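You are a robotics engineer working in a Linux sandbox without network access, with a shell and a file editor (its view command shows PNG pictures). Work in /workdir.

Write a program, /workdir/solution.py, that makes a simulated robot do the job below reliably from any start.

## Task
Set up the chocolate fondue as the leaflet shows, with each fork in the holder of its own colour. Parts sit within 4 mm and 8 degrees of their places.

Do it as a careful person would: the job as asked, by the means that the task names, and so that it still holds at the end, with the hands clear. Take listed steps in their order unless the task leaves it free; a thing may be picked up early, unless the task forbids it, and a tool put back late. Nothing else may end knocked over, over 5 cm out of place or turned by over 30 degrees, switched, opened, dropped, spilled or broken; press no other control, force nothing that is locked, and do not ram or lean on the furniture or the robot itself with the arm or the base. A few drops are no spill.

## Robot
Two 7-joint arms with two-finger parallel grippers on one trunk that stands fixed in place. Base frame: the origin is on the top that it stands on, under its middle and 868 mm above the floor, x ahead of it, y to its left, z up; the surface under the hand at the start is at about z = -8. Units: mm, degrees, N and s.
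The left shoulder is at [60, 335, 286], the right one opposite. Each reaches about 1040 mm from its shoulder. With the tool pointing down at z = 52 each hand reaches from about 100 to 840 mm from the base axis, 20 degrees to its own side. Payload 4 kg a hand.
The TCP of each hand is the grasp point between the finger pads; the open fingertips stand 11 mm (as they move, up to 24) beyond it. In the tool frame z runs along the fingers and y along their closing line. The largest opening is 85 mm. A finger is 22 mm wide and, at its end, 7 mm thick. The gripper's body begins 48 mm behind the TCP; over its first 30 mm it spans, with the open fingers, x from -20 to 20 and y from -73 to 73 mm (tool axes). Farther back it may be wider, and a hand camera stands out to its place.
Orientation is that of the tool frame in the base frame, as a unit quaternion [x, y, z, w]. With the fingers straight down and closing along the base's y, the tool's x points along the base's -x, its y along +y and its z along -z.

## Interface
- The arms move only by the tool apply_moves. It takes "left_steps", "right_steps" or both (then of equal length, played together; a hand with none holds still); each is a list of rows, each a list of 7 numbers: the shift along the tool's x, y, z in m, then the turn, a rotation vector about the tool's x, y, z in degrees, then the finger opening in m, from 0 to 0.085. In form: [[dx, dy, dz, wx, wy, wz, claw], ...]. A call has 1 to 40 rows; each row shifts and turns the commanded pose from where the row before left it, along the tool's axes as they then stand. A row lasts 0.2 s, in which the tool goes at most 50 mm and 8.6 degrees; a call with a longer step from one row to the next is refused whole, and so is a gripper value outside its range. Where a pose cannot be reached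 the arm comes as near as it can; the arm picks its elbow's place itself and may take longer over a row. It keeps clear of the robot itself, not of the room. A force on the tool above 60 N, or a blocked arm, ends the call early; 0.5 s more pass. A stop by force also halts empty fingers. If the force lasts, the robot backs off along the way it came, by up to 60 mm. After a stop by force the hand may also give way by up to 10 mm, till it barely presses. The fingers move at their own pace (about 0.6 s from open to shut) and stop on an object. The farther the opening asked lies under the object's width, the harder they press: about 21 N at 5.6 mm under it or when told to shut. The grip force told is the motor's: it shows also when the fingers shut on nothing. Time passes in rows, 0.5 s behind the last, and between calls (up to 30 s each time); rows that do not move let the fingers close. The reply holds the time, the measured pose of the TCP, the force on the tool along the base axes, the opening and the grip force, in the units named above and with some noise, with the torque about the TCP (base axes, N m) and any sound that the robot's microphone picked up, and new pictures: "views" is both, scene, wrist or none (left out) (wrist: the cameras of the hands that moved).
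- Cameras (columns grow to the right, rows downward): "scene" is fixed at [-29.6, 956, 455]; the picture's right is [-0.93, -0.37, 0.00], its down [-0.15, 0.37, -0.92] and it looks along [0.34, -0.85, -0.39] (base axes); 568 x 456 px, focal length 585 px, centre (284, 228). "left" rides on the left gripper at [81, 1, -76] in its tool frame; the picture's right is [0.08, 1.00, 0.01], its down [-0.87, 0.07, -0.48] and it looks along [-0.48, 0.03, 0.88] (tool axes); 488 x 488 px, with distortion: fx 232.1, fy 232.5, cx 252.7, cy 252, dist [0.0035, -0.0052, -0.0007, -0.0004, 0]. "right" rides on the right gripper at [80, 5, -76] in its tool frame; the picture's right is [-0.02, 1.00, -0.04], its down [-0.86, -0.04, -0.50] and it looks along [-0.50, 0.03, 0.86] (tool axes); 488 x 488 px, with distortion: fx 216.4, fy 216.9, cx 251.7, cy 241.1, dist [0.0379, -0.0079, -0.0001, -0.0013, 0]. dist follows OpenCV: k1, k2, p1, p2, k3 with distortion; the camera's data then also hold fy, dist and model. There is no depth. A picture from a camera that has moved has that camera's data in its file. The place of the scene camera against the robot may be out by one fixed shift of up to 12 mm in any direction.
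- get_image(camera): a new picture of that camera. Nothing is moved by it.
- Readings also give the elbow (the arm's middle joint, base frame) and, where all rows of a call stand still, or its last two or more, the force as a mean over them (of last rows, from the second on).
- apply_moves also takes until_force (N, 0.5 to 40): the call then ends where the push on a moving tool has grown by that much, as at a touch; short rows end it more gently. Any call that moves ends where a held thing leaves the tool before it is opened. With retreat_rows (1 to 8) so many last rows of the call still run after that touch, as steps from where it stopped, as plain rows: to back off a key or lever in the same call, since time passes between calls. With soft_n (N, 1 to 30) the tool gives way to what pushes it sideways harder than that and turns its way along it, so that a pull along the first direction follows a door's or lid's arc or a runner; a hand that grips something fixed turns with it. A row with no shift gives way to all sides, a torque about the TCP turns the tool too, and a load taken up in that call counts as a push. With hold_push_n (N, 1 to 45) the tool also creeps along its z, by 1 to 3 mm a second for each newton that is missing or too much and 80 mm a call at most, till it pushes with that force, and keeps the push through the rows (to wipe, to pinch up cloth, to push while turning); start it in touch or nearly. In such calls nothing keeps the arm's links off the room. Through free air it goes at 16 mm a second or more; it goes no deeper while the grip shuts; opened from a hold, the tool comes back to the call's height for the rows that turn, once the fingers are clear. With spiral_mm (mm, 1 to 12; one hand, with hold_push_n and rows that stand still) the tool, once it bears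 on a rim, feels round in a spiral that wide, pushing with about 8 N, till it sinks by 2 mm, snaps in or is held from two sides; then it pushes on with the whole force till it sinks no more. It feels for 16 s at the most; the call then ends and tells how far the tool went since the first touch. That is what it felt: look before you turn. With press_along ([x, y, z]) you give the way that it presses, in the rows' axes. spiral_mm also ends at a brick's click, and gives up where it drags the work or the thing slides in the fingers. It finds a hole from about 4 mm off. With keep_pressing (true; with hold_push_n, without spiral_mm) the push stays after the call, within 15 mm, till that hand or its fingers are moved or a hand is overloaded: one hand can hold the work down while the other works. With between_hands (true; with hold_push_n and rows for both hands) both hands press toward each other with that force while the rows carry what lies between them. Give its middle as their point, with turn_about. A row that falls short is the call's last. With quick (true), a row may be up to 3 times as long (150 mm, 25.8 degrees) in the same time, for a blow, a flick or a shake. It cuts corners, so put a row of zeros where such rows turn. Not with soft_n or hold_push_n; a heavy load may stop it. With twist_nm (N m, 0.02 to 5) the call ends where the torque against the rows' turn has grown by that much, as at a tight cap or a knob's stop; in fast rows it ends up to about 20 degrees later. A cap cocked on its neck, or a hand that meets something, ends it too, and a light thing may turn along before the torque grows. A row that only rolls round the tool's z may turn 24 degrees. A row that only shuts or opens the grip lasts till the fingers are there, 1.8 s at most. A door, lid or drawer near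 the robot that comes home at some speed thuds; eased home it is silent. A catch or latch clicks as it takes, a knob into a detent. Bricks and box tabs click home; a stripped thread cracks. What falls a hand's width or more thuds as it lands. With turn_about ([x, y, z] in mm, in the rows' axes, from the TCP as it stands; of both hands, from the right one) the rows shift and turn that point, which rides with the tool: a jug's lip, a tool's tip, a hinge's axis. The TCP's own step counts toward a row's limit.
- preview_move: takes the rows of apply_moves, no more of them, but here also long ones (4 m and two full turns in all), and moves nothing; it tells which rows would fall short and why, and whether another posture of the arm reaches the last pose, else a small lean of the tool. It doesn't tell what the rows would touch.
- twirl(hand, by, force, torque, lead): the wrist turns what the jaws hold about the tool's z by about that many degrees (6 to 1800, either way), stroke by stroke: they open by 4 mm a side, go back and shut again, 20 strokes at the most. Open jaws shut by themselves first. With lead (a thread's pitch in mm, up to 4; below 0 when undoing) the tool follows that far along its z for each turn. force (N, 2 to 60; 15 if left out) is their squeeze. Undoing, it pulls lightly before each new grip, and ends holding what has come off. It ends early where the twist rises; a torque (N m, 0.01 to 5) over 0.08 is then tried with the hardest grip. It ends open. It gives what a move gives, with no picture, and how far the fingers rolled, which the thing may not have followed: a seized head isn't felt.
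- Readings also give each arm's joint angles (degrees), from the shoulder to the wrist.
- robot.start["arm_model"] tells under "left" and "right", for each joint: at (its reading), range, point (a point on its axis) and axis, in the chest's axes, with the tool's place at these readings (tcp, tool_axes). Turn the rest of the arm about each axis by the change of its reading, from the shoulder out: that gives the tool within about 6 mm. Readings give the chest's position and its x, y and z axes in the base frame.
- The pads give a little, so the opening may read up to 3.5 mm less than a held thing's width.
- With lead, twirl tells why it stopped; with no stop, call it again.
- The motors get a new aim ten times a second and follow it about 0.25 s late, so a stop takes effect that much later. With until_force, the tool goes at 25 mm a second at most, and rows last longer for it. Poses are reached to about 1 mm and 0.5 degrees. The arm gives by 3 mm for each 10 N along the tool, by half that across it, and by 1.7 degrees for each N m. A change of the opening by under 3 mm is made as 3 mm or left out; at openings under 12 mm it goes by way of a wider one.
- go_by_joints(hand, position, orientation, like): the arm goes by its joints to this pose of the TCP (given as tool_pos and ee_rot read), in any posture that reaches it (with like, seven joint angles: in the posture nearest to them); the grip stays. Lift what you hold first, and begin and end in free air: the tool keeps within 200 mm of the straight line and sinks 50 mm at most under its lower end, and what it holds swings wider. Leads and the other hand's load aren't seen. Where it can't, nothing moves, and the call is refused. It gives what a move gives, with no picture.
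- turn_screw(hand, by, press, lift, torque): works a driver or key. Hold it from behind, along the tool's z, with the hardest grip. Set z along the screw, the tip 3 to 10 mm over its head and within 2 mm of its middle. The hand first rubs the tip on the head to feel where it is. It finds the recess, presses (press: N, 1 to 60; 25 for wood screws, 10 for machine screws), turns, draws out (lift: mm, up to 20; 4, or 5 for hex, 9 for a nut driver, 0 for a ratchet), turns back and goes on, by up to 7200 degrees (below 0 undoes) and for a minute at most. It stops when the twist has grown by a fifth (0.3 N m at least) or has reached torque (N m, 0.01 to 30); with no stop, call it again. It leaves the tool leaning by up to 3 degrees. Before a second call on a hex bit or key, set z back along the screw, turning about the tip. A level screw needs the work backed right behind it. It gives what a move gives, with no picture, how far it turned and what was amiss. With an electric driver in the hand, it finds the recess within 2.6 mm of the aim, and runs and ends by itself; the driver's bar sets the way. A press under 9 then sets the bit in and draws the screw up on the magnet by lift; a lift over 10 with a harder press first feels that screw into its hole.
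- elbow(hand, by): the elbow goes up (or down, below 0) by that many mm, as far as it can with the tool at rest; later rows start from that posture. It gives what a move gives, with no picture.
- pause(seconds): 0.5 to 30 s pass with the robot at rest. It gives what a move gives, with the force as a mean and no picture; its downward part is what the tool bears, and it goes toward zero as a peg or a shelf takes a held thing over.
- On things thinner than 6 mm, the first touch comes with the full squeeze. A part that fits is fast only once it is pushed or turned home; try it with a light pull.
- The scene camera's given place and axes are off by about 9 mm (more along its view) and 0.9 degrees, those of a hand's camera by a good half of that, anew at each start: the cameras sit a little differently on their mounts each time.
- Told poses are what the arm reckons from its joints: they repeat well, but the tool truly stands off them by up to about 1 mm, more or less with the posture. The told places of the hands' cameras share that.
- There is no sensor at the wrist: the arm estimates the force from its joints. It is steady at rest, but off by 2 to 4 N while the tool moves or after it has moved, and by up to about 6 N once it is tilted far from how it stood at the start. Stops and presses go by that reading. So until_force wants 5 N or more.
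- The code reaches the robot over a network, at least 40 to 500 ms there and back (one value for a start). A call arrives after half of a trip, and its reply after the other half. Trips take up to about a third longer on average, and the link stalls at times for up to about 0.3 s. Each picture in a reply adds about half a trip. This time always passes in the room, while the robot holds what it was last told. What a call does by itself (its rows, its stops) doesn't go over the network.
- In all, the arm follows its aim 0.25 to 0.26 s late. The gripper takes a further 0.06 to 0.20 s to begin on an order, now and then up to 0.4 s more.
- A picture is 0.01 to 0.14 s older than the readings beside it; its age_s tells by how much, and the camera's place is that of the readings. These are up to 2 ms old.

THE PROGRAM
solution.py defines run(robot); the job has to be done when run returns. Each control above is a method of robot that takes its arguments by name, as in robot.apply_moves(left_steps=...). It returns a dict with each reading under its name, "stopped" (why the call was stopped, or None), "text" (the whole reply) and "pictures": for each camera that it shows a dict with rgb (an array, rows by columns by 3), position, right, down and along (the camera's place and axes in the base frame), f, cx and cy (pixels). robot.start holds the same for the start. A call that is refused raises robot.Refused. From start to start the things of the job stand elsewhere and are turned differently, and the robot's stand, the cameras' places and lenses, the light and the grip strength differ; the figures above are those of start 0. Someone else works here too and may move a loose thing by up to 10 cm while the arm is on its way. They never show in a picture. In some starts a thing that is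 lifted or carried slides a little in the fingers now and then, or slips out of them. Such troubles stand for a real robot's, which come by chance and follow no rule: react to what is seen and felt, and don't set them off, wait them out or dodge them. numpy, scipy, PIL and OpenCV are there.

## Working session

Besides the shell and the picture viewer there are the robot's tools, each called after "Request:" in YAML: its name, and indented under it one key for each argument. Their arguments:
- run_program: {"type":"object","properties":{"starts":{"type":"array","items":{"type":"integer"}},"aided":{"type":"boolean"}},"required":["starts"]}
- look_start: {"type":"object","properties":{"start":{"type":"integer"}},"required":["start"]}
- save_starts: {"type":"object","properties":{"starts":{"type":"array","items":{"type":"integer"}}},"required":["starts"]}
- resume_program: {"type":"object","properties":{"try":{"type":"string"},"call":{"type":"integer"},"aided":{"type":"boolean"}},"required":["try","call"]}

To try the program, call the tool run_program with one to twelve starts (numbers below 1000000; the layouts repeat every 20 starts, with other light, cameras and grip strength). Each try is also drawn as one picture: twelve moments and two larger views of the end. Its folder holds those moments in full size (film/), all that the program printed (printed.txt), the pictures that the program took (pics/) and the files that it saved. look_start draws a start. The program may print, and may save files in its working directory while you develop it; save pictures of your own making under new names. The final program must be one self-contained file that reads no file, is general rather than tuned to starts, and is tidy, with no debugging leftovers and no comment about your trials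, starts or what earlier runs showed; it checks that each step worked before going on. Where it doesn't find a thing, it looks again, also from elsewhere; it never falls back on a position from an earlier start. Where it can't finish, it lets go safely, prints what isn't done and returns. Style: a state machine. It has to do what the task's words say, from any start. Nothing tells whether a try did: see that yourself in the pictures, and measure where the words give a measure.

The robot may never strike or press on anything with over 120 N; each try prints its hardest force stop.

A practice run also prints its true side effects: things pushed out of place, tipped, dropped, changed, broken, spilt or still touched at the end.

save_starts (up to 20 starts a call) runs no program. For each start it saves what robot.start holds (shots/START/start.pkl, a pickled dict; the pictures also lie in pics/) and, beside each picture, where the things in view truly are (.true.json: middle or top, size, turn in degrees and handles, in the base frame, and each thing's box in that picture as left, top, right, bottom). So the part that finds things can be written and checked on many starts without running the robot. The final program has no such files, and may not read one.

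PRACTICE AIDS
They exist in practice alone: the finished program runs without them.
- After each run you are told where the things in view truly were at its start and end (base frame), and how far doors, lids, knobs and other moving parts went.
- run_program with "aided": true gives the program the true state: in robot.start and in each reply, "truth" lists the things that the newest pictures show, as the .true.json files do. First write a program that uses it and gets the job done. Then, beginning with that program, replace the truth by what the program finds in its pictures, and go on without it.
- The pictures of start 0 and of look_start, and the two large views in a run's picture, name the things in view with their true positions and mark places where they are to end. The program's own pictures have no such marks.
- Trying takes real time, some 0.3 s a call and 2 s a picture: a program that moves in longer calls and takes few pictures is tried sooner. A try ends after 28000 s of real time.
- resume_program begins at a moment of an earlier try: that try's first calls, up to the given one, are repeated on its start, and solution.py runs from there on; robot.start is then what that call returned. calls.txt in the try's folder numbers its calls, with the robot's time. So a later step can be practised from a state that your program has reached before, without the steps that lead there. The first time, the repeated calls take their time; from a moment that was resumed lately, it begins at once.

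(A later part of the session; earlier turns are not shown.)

Request:
run_program:
  starts: [112,113,114,115,116,117,118,108]
  aided: true

```text
start 112: the program ran to its end; ended at 1663 s after 637 calls; force stops 0; side effects: none; picture: runs/024_start112/film.png
truly, at the start (base frame, mm): burner cup middle [229.0, 210.0, 19.0], turned 32.0 degrees; fuel paste tub middle [246.0, 276.0, 22.0], turned -179.0 degrees; flame ring middle [237.0, 348.0, 15.0], turned -150.0 degrees; iron leg middle [276.0, 176.0, 53.0], turned -31.0 degrees; iron leg middle [337.0, 208.0, 53.0], turned 108.0 degrees; iron leg middle [376.0, 187.0, 53.0], turned 148.0 degrees; pot ring middle [344.0, 313.0, 21.0], turned -43.0 degrees; chocolate pot middle [390.0, -262.0, 38.0], turned -95.0 degrees; green dipping fork middle [284.0, -168.0, 78.0], turned -83.0 degrees; red dipping fork middle [290.0, -223.0, 78.0], turned -83.0 degrees; blue dipping fork middle [297.0, -279.0, 78.0], turned -83.0 degrees; yellow dipping fork middle [303.0, -334.0, 78.0], turned -83.0 degrees; citrus press lever middle [620.0, 613.0, 325.0], turned to -0.0 degrees (shut 0.0, open 65.0); nutcracker lever middle [643.0, 364.0, 202.0], turned to -0.0 degrees (shut 0.0, open 62.0); orange half middle [334.0, 547.0, 26.0], turned 97.0 degrees; granite base middle [312.0, 22.0, 33.0], turned -83.0 degrees
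truly, at the end (base frame, mm): burner cup middle [313.0, 23.0, 35.0], turned -7.0 degrees; flame ring middle [313.0, 22.0, 56.0], turned -128.0 degrees; iron leg middle [290.0, -31.0, 70.0], turned -27.0 degrees; iron leg middle [370.0, 28.0, 70.0], turned 152.0 degrees; iron leg middle [278.0, 68.0, 70.0], turned -177.0 degrees; pot ring middle [307.0, 29.0, 108.0], turned 37.0 degrees; chocolate pot middle [316.0, -3.0, 130.0], turned -82.0 degrees; green dipping fork middle [289.0, -88.0, 95.0], turned -1.0 degrees; red dipping fork middle [334.0, 128.0, 95.0], turned -90.0 degrees; blue dipping fork middle [361.0, -80.0, 95.0], turned -63.0 degrees; yellow dipping fork middle [262.0, 118.0, 95.0], turned 135.0 degrees; raclette pan middle [102.0, 814.0, 6.0], turned 7.0 degrees; raclette pan middle [199.0, 826.0, 6.0], turned 7.0 degrees; juice glass middle [209.0, 624.0, 36.0], turned 97.0 degrees; orange half middle [315.0, 707.0, 26.0], turned 97.0 degrees; raclette pan middle [296.0, 837.0, 6.0], turned 7.0 degrees
truly, parts that move: citrus press lever turns from 0 (shut) to 65 (open) degrees: -0 at the start, -0 to -0 on the way, -0 at the end; nutcracker lever turns from 0 (shut) to 62 (open) degrees: -0 at the start, -0 to -0 on the way, -0 at the end; nut mill crank turns from 0 (shut) to 360 (open) degrees: 0 at the start, 0 to 0 on the way, 0 at the end
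flame ring: neither hand could get hold of it
The fondue is set up.

start 113: the program ran to its end; ended at 1389 s after 523 calls; force stops 0; side effects: none; picture: runs/024_start113/film.png
truly, at the start (base frame, mm): burner cup middle [225.0, 338.0, 20.0], turned -21.0 degrees; fuel paste tub middle [228.0, 511.0, 19.0], turned 77.0 degrees; flame ring middle [211.0, 266.0, 17.0], turned -143.0 degrees; iron leg middle [305.0, 226.0, 56.0], turned -113.0 degrees; iron leg middle [363.0, 227.0, 56.0], turned 130.0 degrees; iron leg middle [423.0, 238.0, 56.0], turned -18.0 degrees; pot ring middle [338.0, 382.0, 23.0], turned 78.0 degrees; chocolate pot middle [399.0, -252.0, 40.0], turned 113.0 degrees; green dipping fork middle [256.0, -117.0, 82.0], turned -88.0 degrees; red dipping fork middle [258.0, -175.0, 82.0], turned -88.0 degrees; blue dipping fork middle [260.0, -232.0, 82.0], turned -88.0 degrees; yellow dipping fork middle [263.0, -304.0, 82.0], turned 40.0 degrees; orange half middle [367.0, 594.0, 27.0], turned 92.0 degrees; citrus press lever middle [656.0, 639.0, 320.0], turned to -0.0 degrees (shut 0.0, open 65.0); juice glass middle [253.0, 585.0, 38.0], turned 92.0 degrees; nutcracker lever middle [660.0, 389.0, 200.0], turned to -0.0 degrees (shut 0.0, open 62.0)
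truly, at the end (base frame, mm): burner cup middle [260.0, 230.0, 20.0], turned 12.0 degrees; fuel paste tub middle [228.0, 511.0, 19.0], turned 78.0 degrees; flame ring middle [210.0, 267.0, 17.0], turned -145.0 degrees; iron leg middle [305.0, 226.0, 56.0], turned -113.0 degrees; iron leg middle [363.0, 227.0, 56.0], turned 130.0 degrees; iron leg middle [423.0, 238.0, 56.0], turned -18.0 degrees; pot ring middle [338.0, 382.0, 23.0], turned 78.0 degrees; chocolate pot middle [399.0, -252.0, 40.0], turned 113.0 degrees; green dipping fork middle [256.0, -117.0, 82.0], turned -88.0 degrees; red dipping fork middle [258.0, -175.0, 82.0], turned -88.0 degrees; blue dipping fork middle [260.0, -232.0, 82.0], turned -88.0 degrees; yellow dipping fork middle [263.0, -304.0, 82.0], turned 40.0 degrees; juice glass middle [249.0, 685.0, 38.0], turned 92.0 degrees
truly, parts that move: citrus press lever turns from 0 (shut) to 65 (open) degrees: -0 at the start, -0 to -0 on the way, -0 at the end; nutcracker lever turns from 0 (shut) to 62 (open) degrees: -0 at the start, -0 to -0 on the way, -0 at the end; oat flaker crank turns from 0 (shut) to 360 (open) degrees: 0 at the start, 0 to 0 on the way, 0 at the end
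burner cup: neither hand could get hold of it
burner cup: neither hand could get hold of it
burner cup: neither hand could get hold of it
burner cup: neither hand could get hold of it
burner cup: neither hand could get hold of it
burner cup: neither hand could get hold of it
burner cup: neither hand could get hold of it
burner cup: neither hand could get hold of it
burner cup: neither hand could get hold of it
burner cup: neither hand could get hold of it
burner cup: neither hand could get hold of it
burner cup: neither hand could get hold of it
burner cup: neither hand could get hold of it
burner cup: neither hand could get hold of it
burner cup: neither hand could get hold of it
burner cup: neither hand could get hold of it
burner cup: neither hand could get hold of it
burner cup: neither hand could get hold of it
Not done: burner cup, fuel tub, flame ring, leg 1, leg 2, leg 3, pot r

start 114: the program ran to its end; ended at 1924 s after 789 calls; force stops 0; side effects: cf leg2 was dropped, not set down; cf cup was dropped, not set down; picture: runs/024_start114/film.png
truly, at the start (base frame, mm): burner cup middle [218.0, 156.0, 21.0], turned -12.0 degrees; fuel paste tub middle [231.0, 282.0, 25.0], turned -116.0 degrees; flame ring middle [334.0, 323.0, 18.0], turned -133.0 degrees; iron leg middle [282.0, 107.0, 56.0], turned 105.0 degrees; iron leg middle [314.0, 116.0, 56.0], turned 10.0 degrees; iron leg middle [387.0, 76.0, 56.0], turned -135.0 degrees; pot ring middle [355.0, 218.0, 24.0], turned -95.0 degrees; chocolate pot middle [359.0, -371.0, 41.0], turned -142.0 degrees; green dipping fork middle [190.0, -239.0, 81.0], turned -86.0 degrees; red dipping fork middle [195.0, -292.0, 81.0], turned -95.0 degrees; blue dipping fork middle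 [190.0, -347.0, 81.0], turned -95.0 degrees; yellow dipping fork middle [186.0, -403.0, 81.0], turned -94.0 degrees; nutcracker lever middle [655.0, 215.0, 199.0], turned to -0.0 degrees (shut 0.0, open 62.0); citrus press lever middle [683.0, 464.0, 331.0], turned to -0.0 degrees (shut 0.0, open 65.0); orange half middle [389.0, 457.0, 28.0], turned 85.0 degrees; leaflet middle [524.0, -96.0, 131.0], turned -94.0 degrees
truly, at the end (base frame, mm): burner cup middle [264.0, -54.0, 38.0], turned -132.0 degrees; fuel paste tub middle [264.0, -55.0, 45.0], turned -154.0 degrees; flame ring middle [264.0, -56.0, 59.0], turned 125.0 degrees; iron leg middle [232.0, -102.0, 72.0], turned -36.0 degrees; iron leg middle [322.0, -59.0, 72.0], turned 66.0 degrees; iron leg middle [300.0, -96.0, 33.0], turned 169.0 degrees; pot ring middle [355.0, 218.0, 24.0], turned -94.0 degrees; chocolate pot middle [359.0, -371.0, 41.0], turned -142.0 degrees; green dipping fork middle [208.0, -222.0, 45.0], turned -39.0 degrees; red dipping fork middle [195.0, -292.0, 81.0], turned -95.0 degrees; blue dipping fork middle [190.0, -347.0, 81.0], turned -95.0 degrees; yellow dipping fork middle [186.0, -403.0, 81.0], turned -94.0 degrees
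truly, parts that move: nutcracker lever turns from 0 (shut) to 62 (open) degrees: -0 at the start, -0 to -0 on the way, -0 at the end; citrus press lever turns from 0 (shut) to 65 (open) degrees: -0 at the start, -0 to -0 on the way, -0 at the end; oat flaker crank turns from 0 (shut) to 360 (open) degrees: 0 at the start, 0 to 0 on the way, 0 at the end
burner cup: neither hand could get hold of it
burner cup: neither hand could get hold of it
burner cup: neither hand could get hold of it
burner cup: it did not go all the way in
burner cup: it did not go all the way in
fuel tub: neither hand could get hold of it
fuel tub: the left arm did not get where it was sent
leg 1: the left arm did not get where it was sent
The leg may have moved.
leg 3: neither hand could get hold of it
leg 3: the left arm did not get where it was sent
leg 3: the fingers shut to 0.0 mm
leg 3: neither hand could get hold of it
The leg may have moved.
leg 3: neither hand could get hold of it
leg 3: the left arm did not get where it was sent
Not done: leg 3, pot ring, pot, red fork, yellow fork, green fork, blu

start 115: the program ran to its end; ended at 1489 s after 627 calls; force stops 0; side effects: none; picture: runs/024_start115/film.png
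truly, at the start (base frame, mm): burner cup middle [203.0, 257.0, 17.0], turned -64.0 degrees; fuel paste tub middle [206.0, 338.0, 20.0], turned -8.0 degrees; flame ring middle [201.0, 467.0, 13.0], turned -36.0 degrees; iron leg middle [281.0, 227.0, 51.0], turned 41.0 degrees; iron leg middle [313.0, 244.0, 51.0], turned 143.0 degrees; iron leg middle [405.0, 239.0, 51.0], turned -124.0 degrees; pot ring middle [324.0, 385.0, 19.0], turned 83.0 degrees; chocolate pot middle [424.0, -264.0, 36.0], turned 79.0 degrees; green dipping fork middle [256.0, -109.0, 77.0], turned -85.0 degrees; red dipping fork middle [261.0, -165.0, 77.0], turned -85.0 degrees; blue dipping fork middle [266.0, -221.0, 77.0], turned -85.0 degrees; yellow dipping fork middle [271.0, -276.0, 77.0], turned -85.0 degrees; granite base middle [290.0, 81.0, 31.0], turned -85.0 degrees; citrus press lever middle [616.0, 664.0, 335.0], turned to -0.0 degrees (shut 0.0, open 65.0); leaflet middle [561.0, 114.0, 126.0], turned -87.0 degrees; fondue board middle [308.0, 83.0, 17.0], turned -85.0 degrees
truly, at the end (base frame, mm): burner cup middle [290.0, 82.0, 33.0], turned -94.0 degrees; fuel paste tub middle [290.0, 81.0, 41.0], turned 27.0 degrees; flame ring middle [291.0, 81.0, 54.0], turned 5.0 degrees; iron leg middle [348.0, 87.0, 68.0], turned 2.0 degrees; iron leg middle [256.0, 129.0, 68.0], turned 148.0 degrees; iron leg middle [266.0, 29.0, 68.0], turned 145.0 degrees; pot ring middle [285.0, 88.0, 107.0], turned 35.0 degrees; chocolate pot middle [292.0, 56.0, 129.0], turned -86.0 degrees; green dipping fork middle [263.0, -29.0, 94.0], turned 5.0 degrees; red dipping fork middle [320.0, 187.0, 94.0], turned -154.0 degrees; blue dipping fork middle [336.0, -22.0, 94.0], turned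 -127.0 degrees; yellow dipping fork middle [241.0, 180.0, 94.0], turned 160.0 degrees; juice glass middle [202.0, 686.0, 37.0], turned 95.0 degrees; orange half middle [310.0, 770.0, 24.0], turned 95.0 degrees; orange half middle [318.0, 686.0, 24.0], turned 95.0 degrees; juice glass middle [195.0, 582.0, 37.0], turned 107.0 degrees
truly, parts that move: citrus press lever turns from 0 (shut) to 65 (open) degrees: -0 at the start, -0 to -0 on the way, -0 at the end; nutcracker lever turns from 0 (shut) to 62 (open) degrees: -0 at the start, -0 to -0 on the way, -0 at the end; oat flaker crank turns from 0 (shut) to 360 (open) degrees: 0 at the start, 0 to 0 on the way, 0 at the end
burner cup: neither hand could get hold of it
fuel tub: neither hand could get hold of it
The fondue is set up.

start 116: the program ran to its end; ended at 2194 s after 722 calls; force stops 0; side effects: none; picture: runs/024_start116/film.png
truly, at the start (base frame, mm): burner cup middle [267.0, 338.0, 19.0], turned -81.0 degrees; fuel paste tub middle [258.0, 454.0, 23.0], turned -176.0 degrees; flame ring middle [323.0, 432.0, 16.0], turned -33.0 degrees; iron leg middle [289.0, 209.0, 55.0], turned 61.0 degrees; iron leg middle [353.0, 198.0, 55.0], turned 106.0 degrees; iron leg middle [417.0, 229.0, 55.0], turned -142.0 degrees; pot ring middle [382.0, 332.0, 22.0], turned -41.0 degrees; chocolate pot middle [452.0, -314.0, 40.0], turned 12.0 degrees; green dipping fork middle [255.0, -153.0, 82.0], turned -90.0 degrees; red dipping fork middle [255.0, -211.0, 82.0], turned -90.0 degrees; blue dipping fork middle [255.0, -269.0, 82.0], turned -90.0 degrees; yellow dipping fork middle [254.0, -327.0, 82.0], turned -90.0 degrees; citrus press lever middle [690.0, 589.0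, 331.0], turned to -0.0 degrees (shut 0.0, open 65.0); nutcracker lever middle [680.0, 339.0, 200.0], turned to -0.0 degrees (shut 0.0, open 62.0); granite base middle [309.0, 41.0, 35.0], turned -90.0 degrees; leaflet middle [581.0, 41.0, 128.0], turned -89.0 degrees
truly, at the end (base frame, mm): burner cup middle [309.0, 41.0, 37.0], turned 17.0 degrees; fuel paste tub middle [423.0, -197.0, 27.0], turned 179.0 degrees; flame ring middle [323.0, 432.0, 16.0], turned -33.0 degrees; iron leg middle [309.0, 164.0, 31.0], turned 2.0 degrees; iron leg middle [353.0, 198.0, 55.0], turned 106.0 degrees; iron leg middle [417.0, 229.0, 55.0], turned -142.0 degrees; pot ring middle [382.0, 332.0, 22.0], turned -41.0 degrees; chocolate pot middle [452.0, -314.0, 40.0], turned 12.0 degrees; green dipping fork middle [255.0, -153.0, 82.0], turned -90.0 degrees; red dipping fork middle [255.0, -211.0, 82.0], turned -90.0 degrees; blue dipping fork middle [255.0, -269.0, 82.0], turned -90.0 degrees; yellow dipping fork middle [254.0, -327.0, 82.0], turned -90.0 degrees; raclette pan middle [198.0, 853.0, 6.0], turned 0.0 degrees; juice glass middle [281.0, 651.0, 38.0], turned 90.0 degrees; raclette pan middle [296.0, 852.0, 6.0], turned 0.0 degrees
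truly, parts that move: citrus press lever turns from 0 (shut) to 65 (open) degrees: -0 at the start, -0 to -0 on the way, -0 at the end; nutcracker lever turns from 0 (shut) to 62 (open) degrees: -0 at the start, -0 to -0 on the way, -0 at the end; nut mill crank turns from 0 (shut) to 360 (open) degrees: 0 at the start, 0 to 0 on the way, 0 at the end; oat flaker crank turns from 0 (shut) to 360 (open) degrees: 0 at the start, 0 to 0 on the way, 0 at the end
The fuel tub may have moved.
The fuel tub may have moved.
The fuel tub may have moved.
The fuel tub may have moved.
The fuel tub may have moved.
The fuel tub may have moved.
The fuel tub may have moved.
The fuel tub may have moved.
The fuel tub may have moved.
Not done: fuel tub, flame ring, leg 1, leg 2, leg 3, pot ring, pot, re

start 117: the program ran to its end; ended at 1778 s after 641 calls; force stops 0; side effects: none; picture: runs/024_start117/film.png
truly, at the start (base frame, mm): burner cup middle [230.0, 455.0, 19.0], turned 154.0 degrees; fuel paste tub middle [238.0, 341.0, 23.0], turned -165.0 degrees; flame ring middle [315.0, 479.0, 16.0], turned 152.0 degrees; iron leg middle [274.0, 255.0, 55.0], turned 135.0 degrees; iron leg middle [371.0, 248.0, 55.0], turned 101.0 degrees; iron leg middle [407.0, 233.0, 55.0], turned 70.0 degrees; pot ring middle [369.0, 373.0, 22.0], turned -91.0 degrees; chocolate pot middle [407.0, -232.0, 40.0], turned -58.0 degrees; green dipping fork middle [235.0, -106.0, 82.0], turned -91.0 degrees; red dipping fork middle [234.0, -164.0, 82.0], turned -91.0 degrees; blue dipping fork middle [240.0, -232.0, 82.0], turned 1.0 degrees; yellow dipping fork middle [231.0, -280.0, 82.0], turned -91.0 degrees; granite base middle [292.0, 86.0, 35.0], turned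 -91.0 degrees; leaflet middle [580.0, 80.0, 128.0], turned -98.0 degrees; fondue board middle [311.0, 85.0, 20.0], turned -91.0 degrees; citrus press lever middle [683.0, 628.0, 338.0], turned to -0.0 degrees (shut 0.0, open 65.0)
truly, at the end (base frame, mm): burner cup middle [292.0, 86.0, 37.0], turned 73.0 degrees; fuel paste tub middle [276.0, 309.0, 27.0], turned 136.0 degrees; flame ring middle [315.0, 479.0, 16.0], turned 152.0 degrees; iron leg middle [274.0, 255.0, 55.0], turned 135.0 degrees; iron leg middle [371.0, 248.0, 55.0], turned 101.0 degrees; iron leg middle [407.0, 233.0, 55.0], turned 70.0 degrees; pot ring middle [369.0, 373.0, 22.0], turned -91.0 degrees; chocolate pot middle [407.0, -232.0, 40.0], turned -58.0 degrees; green dipping fork middle [235.0, -106.0, 82.0], turned -91.0 degrees; red dipping fork middle [234.0, -164.0, 82.0], turned -91.0 degrees; blue dipping fork middle [240.0, -232.0, 82.0], turned 1.0 degrees; yellow dipping fork middle [231.0, -280.0, 82.0], turned -91.0 degrees; juice glass middle [274.0, 696.0, 39.0], turned 89.0 degrees; raclette pan middle [194.0, 899.0, 6.0], turned -1.0 degrees
truly, parts that move: citrus press lever turns from 0 (shut) to 65 (open) degrees: -0 at the start, -0 to -0 on the way, -0 at the end; nutcracker lever turns from 0 (shut) to 62 (open) degrees: -0 at the start, -0 to -0 on the way, -0 at the end; oat flaker crank turns from 0 (shut) to 360 (open) degrees: 0 at the start, 0 to 0 on the way, 0 at the end; nut mill crank turns from 0 (shut) to 360 (open) degrees: 0 at the start, 0 to 0 on the way, 0 at the end
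fuel tub: neither hand could get hold of it
fuel tub: neither hand could get hold of it
fuel tub: neither hand could get hold of it
fuel tub: neither hand could get hold of it
fuel tub: neither hand could get hold of it
fuel tub: neither hand could get hold of it
fuel tub: neither hand could get hold of it
fuel tub: neither hand could get hold of it
fuel tub: neither hand could get hold of it
fuel tub: neither hand could get hold of it
fuel tub: neither hand could get hold of it
fuel tub: neither hand could get hold of it
fuel tub: neither hand could get hold of it
fuel tub: neither hand could get hold of it
fuel tub: neither hand could get hold of it
fuel tub: neither hand could get hold of it
fuel tub: neither hand could get hold of it
Not done: fuel tub, flame ring, leg 1, leg 2, leg 3, pot ring, pot, re

start 118: the program ran to its end; ended at 2390 s after 1082 calls; force stops 0; side effects: none; picture: runs/024_start118/film.png
truly, at the start (base frame, mm): burner cup middle [247.0, 353.0, 20.0], turned 79.0 degrees; fuel paste tub middle [213.0, 265.0, 24.0], turned -165.0 degrees; flame ring middle [209.0, 183.0, 16.0], turned 65.0 degrees; iron leg middle [279.0, 136.0, 55.0], turned 70.0 degrees; iron leg middle [325.0, 156.0, 55.0], turned 33.0 degrees; iron leg middle [392.0, 160.0, 55.0], turned 13.0 degrees; pot ring middle [345.0, 256.0, 23.0], turned -90.0 degrees; chocolate pot middle [207.0, -487.0, 35.0], turned -173.0 degrees; green dipping fork middle [225.0, -225.0, 82.0], turned -90.0 degrees; red dipping fork middle [225.0, -282.0, 82.0], turned -90.0 degrees; blue dipping fork middle [226.0, -340.0, 82.0], turned -90.0 degrees; yellow dipping fork middle [226.0, -398.0, 82.0], turned -90.0 degrees; leaflet middle [538.0, -50.0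, 128.0], turned -89.0 degrees; nutcracker lever middle [644.0, 271.0, 205.0], turned to -0.0 degrees (shut 0.0, open 62.0); granite base middle [276.0, -32.0, 35.0], turned -90.0 degrees; citrus press lever middle [652.0, 521.0, 342.0], turned to -0.0 degrees (shut 0.0, open 65.0)
truly, at the end (base frame, mm): burner cup middle [277.0, -32.0, 37.0], turned -57.0 degrees; fuel paste tub middle [278.0, -31.0, 45.0], turned 19.0 degrees; flame ring middle [284.0, 24.0, 34.0], turned 54.0 degrees; iron leg middle [279.0, 143.0, 55.0], turned 79.0 degrees; iron leg middle [326.0, 156.0, 55.0], turned 33.0 degrees; iron leg middle [392.0, 160.0, 55.0], turned 13.0 degrees; pot ring middle [345.0, 256.0, 23.0], turned -90.0 degrees; chocolate pot middle [207.0, -490.0, 34.0], turned -172.0 degrees; green dipping fork middle [225.0, -225.0, 82.0], turned -90.0 degrees; red dipping fork middle [225.0, -282.0, 82.0], turned -90.0 degrees; blue dipping fork middle [226.0, -340.0, 82.0], turned -90.0 degrees; yellow dipping fork middle [226.0, -398.0, 82.0], turned -90.0 degrees; raclette pan middle [154.0, 778.0, 7.0], turned 0.0 degrees
truly, parts that move: nutcracker lever turns from 0 (shut) to 62 (open) degrees: -0 at the start, -0 to -0 on the way, -0 at the end; citrus press lever turns from 0 (shut) to 65 (open) degrees: -0 at the start, -0 to -0 on the way, -0 at the end; oat flaker crank turns from 0 (shut) to 360 (open) degrees: 0 at the start, 0 to 0 on the way, 0 at the end; nut mill crank turns from 0 (shut) to 360 (open) degrees: 0 at the start, 0 to 0 on the way, 0 at the end
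burner cup: neither hand could get hold of it
burner cup: neither hand could get hold of it
burner cup: neither hand could get hold of it
burner cup: it did not go all the way in
burner cup: it did not go all the way in
burner cup: it did not go all the way in
burner cup: it did not go all the way in
burner cup: it did not go all the way in
The fuel tub may have moved.
fuel tub: the right arm did not get where it was sent
The fuel tub may have moved.
The fuel tub may have moved.
flame ring: it slipped out of the fingers
flame ring: it did not go all the way in
Not done: flame ring, leg 1, leg 2, leg 3, pot ring, pot, red fork, ye

start 108: the program ran to its end; ended at 2095 s after 769 calls; force stops 0; side effects: none; picture: runs/024_start108/film.png
truly, at the start (base frame, mm): burner cup middle [210.0, 111.0, 15.0], turned -80.0 degrees; fuel paste tub middle [180.0, 204.0, 19.0], turned -81.0 degrees; flame ring middle [167.0, 341.0, 12.0], turned -156.0 degrees; iron leg middle [297.0, 102.0, 50.0], turned -163.0 degrees; iron leg middle [331.0, 139.0, 50.0], turned 98.0 degrees; iron leg middle [397.0, 103.0, 50.0], turned 55.0 degrees; pot ring middle [331.0, 235.0, 18.0], turned -83.0 degrees; chocolate pot middle [385.0, -274.0, 35.0], turned 128.0 degrees; green dipping fork middle [267.0, -248.0, 76.0], turned -83.0 degrees; red dipping fork middle [273.0, -304.0, 76.0], turned -83.0 degrees; blue dipping fork middle [280.0, -361.0, 76.0], turned -83.0 degrees; yellow dipping fork middle [287.0, -417.0, 76.0], turned -83.0 degrees; nutcracker lever middle [631.0, 288.0, 217.0], turned to -0.0 degrees (shut 0.0, open 62.0); leaflet middle [587.0, -99.0, 124.0], turned -90.0 degrees; granite base middle [295.0, -55.0, 30.0], turned -83.0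 degrees; fondue board middle [314.0, -52.0, 16.0], turned -83.0 degrees
truly, at the end (base frame, mm): 
truly, parts that move: nutcracker lever turns from 0 (shut) to 62 (open) degrees: -0 at the start, -0 to -0 on the way, -0 at the end; citrus press lever turns from 0 (shut) to 65 (open) degrees: -0 at the start, -0 to -0 on the way, -0 at the end; fondue fork drawer slides from 0 (shut) to 361 (open) mm: 0 at the start, 0 to 0 on the way, 0 at the end; nut mill crank turns from 0 (shut) to 360 (open) degrees: 0 at the start, 0 to 0 on the way, 0 at the end; oat flaker crank turns from 0 (shut) to 360 (open) degrees: 0 at the start, 0 to 0 on the way, 0 at the end
burner cup: neither hand could get hold of it
fuel tub: neither hand could get hold of it
fuel tub: neither hand could get hold of it
fuel tub: neither hand could get hold of it
fuel tub: neither hand could get hold of it
fuel tub: neither hand could get hold of it
fuel tub: neither hand could get hold of it
flame ring: the left arm did not get where it was sent
The flame ring may have moved.
flame ring: neither hand could get hold of it
flame ring: neither hand could get hold of it
The flame ring may have moved.
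flame ring: neither hand could get hold of it
flame ring: neither hand could get hold of it
flame ring: neither hand could get hold of it
flame ring: neither hand could get hold of it
flame ring: neither hand could get hold of it
flame ring: neither hand could get hold of it
Not done: flame ring, leg 1, leg 2, leg 3, pot ring, pot, red fork, ye
```

```bash
cd /workdir && wc -l src/* && cat src/60_plan.py
```

```text
   14 src/10_head.py
  146 src/20_geom.py
   86 src/30_view.py
  159 src/35_kit.py
  230 src/40_fit.py
   97 src/42_tumbled.py
  111 src/45_calib.py
  153 src/50_arm.py
  205 src/60_plan.py
  101 src/70_scene.py
  584 src/80_task.py
 1886 total
# ---------------------------------------------------------------- planning

RELEASE_PLAY = 12.0


def hand_points(gap):
    """Points on the hand in tool axes: (the pads, the rest of the fingers, the body)."""
    fingers = finger_bodies(gap)
    return np.concatenate(fingers[:2]), np.concatenate(fingers[2:]), np.concatenate(PALM + BEHIND_PALM)


class Terrain:
    """The height of everything on the table, as maps that are grown by several margins."""
    CORNER, CELL, SHAPE = np.array([-50.0, -750.0]), 1.5, (520, 1000)
    MARGINS = (1.5, 3, 6, 9, 15, 24)

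    def __init__(self, ground, items):
        self.ground, heights = ground, ground.copy()
        for item in items:
            points = item.surface()
            np.maximum.at(heights, self.cells(points), points[:, 2])
        self.maps, done = [], 0
        for margin in self.MARGINS:
            size = 2 * round((margin - done) / self.CELL) + 1
            heights = cv2.dilate(heights, cv2.getStructuringElement(cv2.MORPH_ELLIPSE, (size, size)))
            self.maps.append(heights + margin)
            done = margin

    @classmethod
    def cells(cls, points):
        index = np.clip(np.round((points[..., :2] - cls.CORNER) / cls.CELL).astype(int), 0, np.array(cls.SHAPE) - 1)
        return index[..., 0], index[..., 1]

    @classmethod
    def points(cls):
        index = np.stack(np.indices(cls.SHAPE), -1)
        return np.concatenate([cls.CORNER + cls.CELL * index, 0 * index[..., :1]], -1)

    def clearance(self, points):
        """The widest of the margins that the points keep from everything beside and below them."""
        cells, kept = self.cells(points), 0.0
        for margin, heights in zip(self.MARGINS, self.maps):
            if (points[:, 2] < heights[cells]).any():
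                break
            kept = margin
        return kept

    def lift_needed(self, points):
        """How much higher the points must be to keep the widest margin."""
        return float((self.maps[-1][self.cells(points)] - points[:, 2]).max())


def standing_grasps(kind):
    """Ways to hold a part that is about upright: (cost, the tool's pose in the part's axes)."""
    grip = kind.grip
    for yaw in around(48):
        wall = grip.offset * frame(yaw)[:, 1]
        if any((t.x or t.y) and norm(wall[:2] - (t.x, t.y)) < t.radius + 22 for t in kind.tubes):
            continue
        for tilt in range(-40, 41, 5):
            R, aside = frame(yaw, tilt), np.clip(0.25 * tilt, -7, 7)
            for rank, tip in enumerate(grip.tips):
                touch = wall + (tip + (PAD_HALF_WIDTH - abs(aside)) * np.sin(np.radians(abs(tilt)))) * UP
                yield 2 * rank, Pose(touch - R @ [aside, 0, tip_reach(grip.width)], R)


def lying_grasps(kind):
    """Ways to hold a fallen part with the corners of the pads, which reach a little beyond its axis."""
    grip = kind.grip
    if not grip.lying:
        return
    best, lowest, highest = grip.lying
    for yaw, tilt in product(around(12), range(-170, 181, 10)):
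        R, a = frame(yaw, tilt), np.radians(tilt)
        for height, beyond in product(np.arange(lowest, highest + 1, 3.6), {min(11, grip.width / 2 + d) for d in (5, -2, -3.2)}):
            inset = beyond / (abs(np.sin(a)) + abs(np.cos(a)))
            touch = [np.copysign(PAD_HALF_WIDTH - inset, -np.sin(2 * a)), 0, tip_reach(grip.width) - inset]
            yield abs(height - best) / 10 + 40 / beyond, Pose(height * UP - R @ touch, R)


def strain(arm, tool):
    """A cost that is zero where the arm reaches straight down with ease, and endless where it does not reach."""
    _, tilt, roll = angles(tool.R)
    if abs(tilt) > 62 or abs(roll) > 30:
        return np.inf
    lifted = tool.moved(min(80 + tool.p[2], 330 - tool.p[2]) * UP)
    ease = min(arm.ease(tool), arm.ease(tool.moved(70 * UP)), max(arm.ease(lifted) + 5, 2))
    slant = 0.003 * tilt ** 2 + 0.005 * max(tilt, 0) ** 2 + 0.01 * roll ** 2
    return np.inf if ease < 2 else slant + 0.02 * max(0, 22 - ease) ** 2


def crowding(terrain, tool, hand):
    """A cost for the hand's nearness to things, endless where it would touch them."""
    pads, fingers, body = (terrain.clearance(tool(points)) for points in hand)
    return 12 / pads + 30 / fingers + 60 / body if pads and fingers >= 3 and body >= 3 else np.inf


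def distrust(tool, failed):
    """A cost for each tool pose like this one that did not work."""
    return sum(8 for other in failed if norm(rotvec(other.R.T @ tool.R)) < 25)


@dataclass
class Plan:
    """How one arm takes an item to its place."""
    cost: float
    arm: Arm
    item: Item
    held: Pose      # the tool, in the part's axes
    opening: float
    place: Pose     # where the part is to end


def resting_places(base, kind, held, lean):
    """Poses in which a part that is held so can be set down on the board.

    It lies only along the far side, where a slanted hand has room to take it from either end.
    """
    tilt = np.degrees(np.arctan2(held.R[2, 0], held.R[2, 2])) + 180
    places = []
    for yaw, side in product((0, 180) if lean else around(12), {lean, -lean}):
        R = frame(base.pose.yaw + yaw, wrap(tilt + side)) @ held.R.T
        raised = kind.grip.width / 2 if lean else kind.height / 2
        for x, y in product((-390, -300, -240, -90, 90, 240, 300, 360), (85, 118) if lean else (-70, -10, 50, 110)):
            spot = base.pose(np.array([x, y, -SLAB_THICKNESS]) * base.size)
            places.append(Pose(spot + raised * UP - kind.height / 2 * R[:, 2], R))
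    return places


def best_place(arm, terrain, held, targets, hand):
    """Of the part's poses that will do, the best for a tool at `held` in the part's axes: (cost, pose)."""
    best = np.inf, None
    for cost, k in sorted((strain(arm, target @ held), k) for k, target in enumerate(targets)):
        if cost >= best[0]:
            break
        cost += crowding(terrain, (targets[k] @ held).moved(6 * UP), hand)
        if cost < best[0]:
            best = cost, targets[k]
    return best


def plan_grasps(arm, item, terrain, targets, failed):
    """Some cheap and different ways to pick the item up and to set it down at one of `targets(arm, held)`."""
    grip, options = item.kind.grip, []
    for cost, held in (standing_grasps if item.pose.lean < 45 else lying_grasps)(item.kind):
        pick = item.pose @ held
        cost += strain(arm, pick)
        if cost < np.inf:
            cost += distrust(pick, failed)
            options += [(cost + extra, held, min(grip.width + spare, 85)) for spare, extra in ((24, 0), (13, 3), (7, 14))]
    hands = {opening: hand_points(opening) for opening in {o[2] for o in options}}
    picks = [(cost + crowding(terrain, item.pose @ held, hands[opening]), held, opening)
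             for cost, held, opening in options]
    plans, releasing = [], hand_points(grip.width + RELEASE_PLAY)
    for cost, held, opening in sorted(picks, key=first):
        if cost == np.inf or len(plans) == 12:
            break
        if all(norm(rotvec(plan.held.R.T @ held.R)) > 12 for plan in plans):
            more, target = best_place(arm, terrain, held, targets(arm, held), releasing)
            if target:
                plans.append(Plan(cost + more, arm, item, held, opening, target))
    return plans


def plan_shoves(arm, item, terrain, floor, failed):
    """Ways to push an item into the open with the shut fingers, but not below the floor: (cost, arm, tool, shift)."""
    hand, body = hand_points(0), item.surface(4) - item.middle
    core = item.pose(item.pose.inverse()(item.surface(4)) * (0.4, 0.4, 1))
    hold = core[(core - item.pose.p) @ item.pose.axis >= min(item.kind.grip.lying, default=0)]
    heading = np.degrees(np.arctan2(item.pose.axis[1], item.pose.axis[0]))
    floor = min(floor, terrain.ground[Terrain.cells(item.middle)]) - 1
    for angle, distance in product(heading + around(8), (25, 50, 90)):
        way, side = polar(1, angle), polar(1, angle + 90)
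        path = np.outer(np.linspace(0, distance, 7), way)
        if not all(terrain.clearance(core + shift + 3 * UP) for shift in path[1:]) \
                or terrain.ground[Terrain.cells(item.middle + path[-1])] < floor:
            continue
        hemmed = np.mean(terrain.maps[-2][Terrain.cells(hold + path[-1])] - Terrain.MARGINS[-2] > hold[:, 2])
        strip = body[np.abs(body @ side) < 11]
        rear = strip[strip @ way < (strip @ way).min() + 3].mean(0)
        for yaw, tilt, aside in product(angle + around(4), (0, -25, 25), (0, -5, 5)):
            R = frame(yaw, tilt)
            tool = Pose(item.middle + rear - 17 * way + aside * side - 3 * UP - R @ (tip_reach(0) * UP), R)
            tool = tool.moved(PAD_HALF_WIDTH * np.sin(np.radians(abs(tilt))) * UP)
            cost = strain(arm, tool) + 100 * hemmed + 0.1 * distance + abs(aside) + 4 * distrust(tool, failed)
            if cost < np.inf:
                yield cost + max(crowding(terrain, tool.moved(shift), hand) for shift in path), arm, tool, path[-1]


def route(arm, terrain, start, goal, body, floor):
    """Stances that take the tool up, across and down to the goal, with all of `body` above the floor."""
    def crossing(via):
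        flat = [np.r_[s[:2], 0, s[3:]] for s in (start, via, goal)]
        level = max(max(terrain.lift_needed(points), floor - points[:, 2].min())
                    for points in (pose(body) for pose in [pose_of(flat[0])] + sweep(flat, 25)))
        stances = [np.r_[s[:2], max(s[2], level), s[3:]] for s in (start, via, goal)]
        ease = min((arm.ease(pose) for pose in sweep(stances, 25)), default=90)
        return 30 * max(0, 8 - ease), level + 0.3 * (via[0] - middle[0]), stances

    middle = (start + goal) / 2
    ways = [crossing(middle)]
    if ways[0][0] > 0:
        ways += [crossing(np.r_[middle[:3] + (ahead, 0, 0), start[3:] + share * (goal[3:] - start[3:])])
                 for ahead in (0, 50, 110) for share in (0, 0.5, 1)]
    return min(ways, key=lambda way: way[0] + way[1])[2] + [goal]
```

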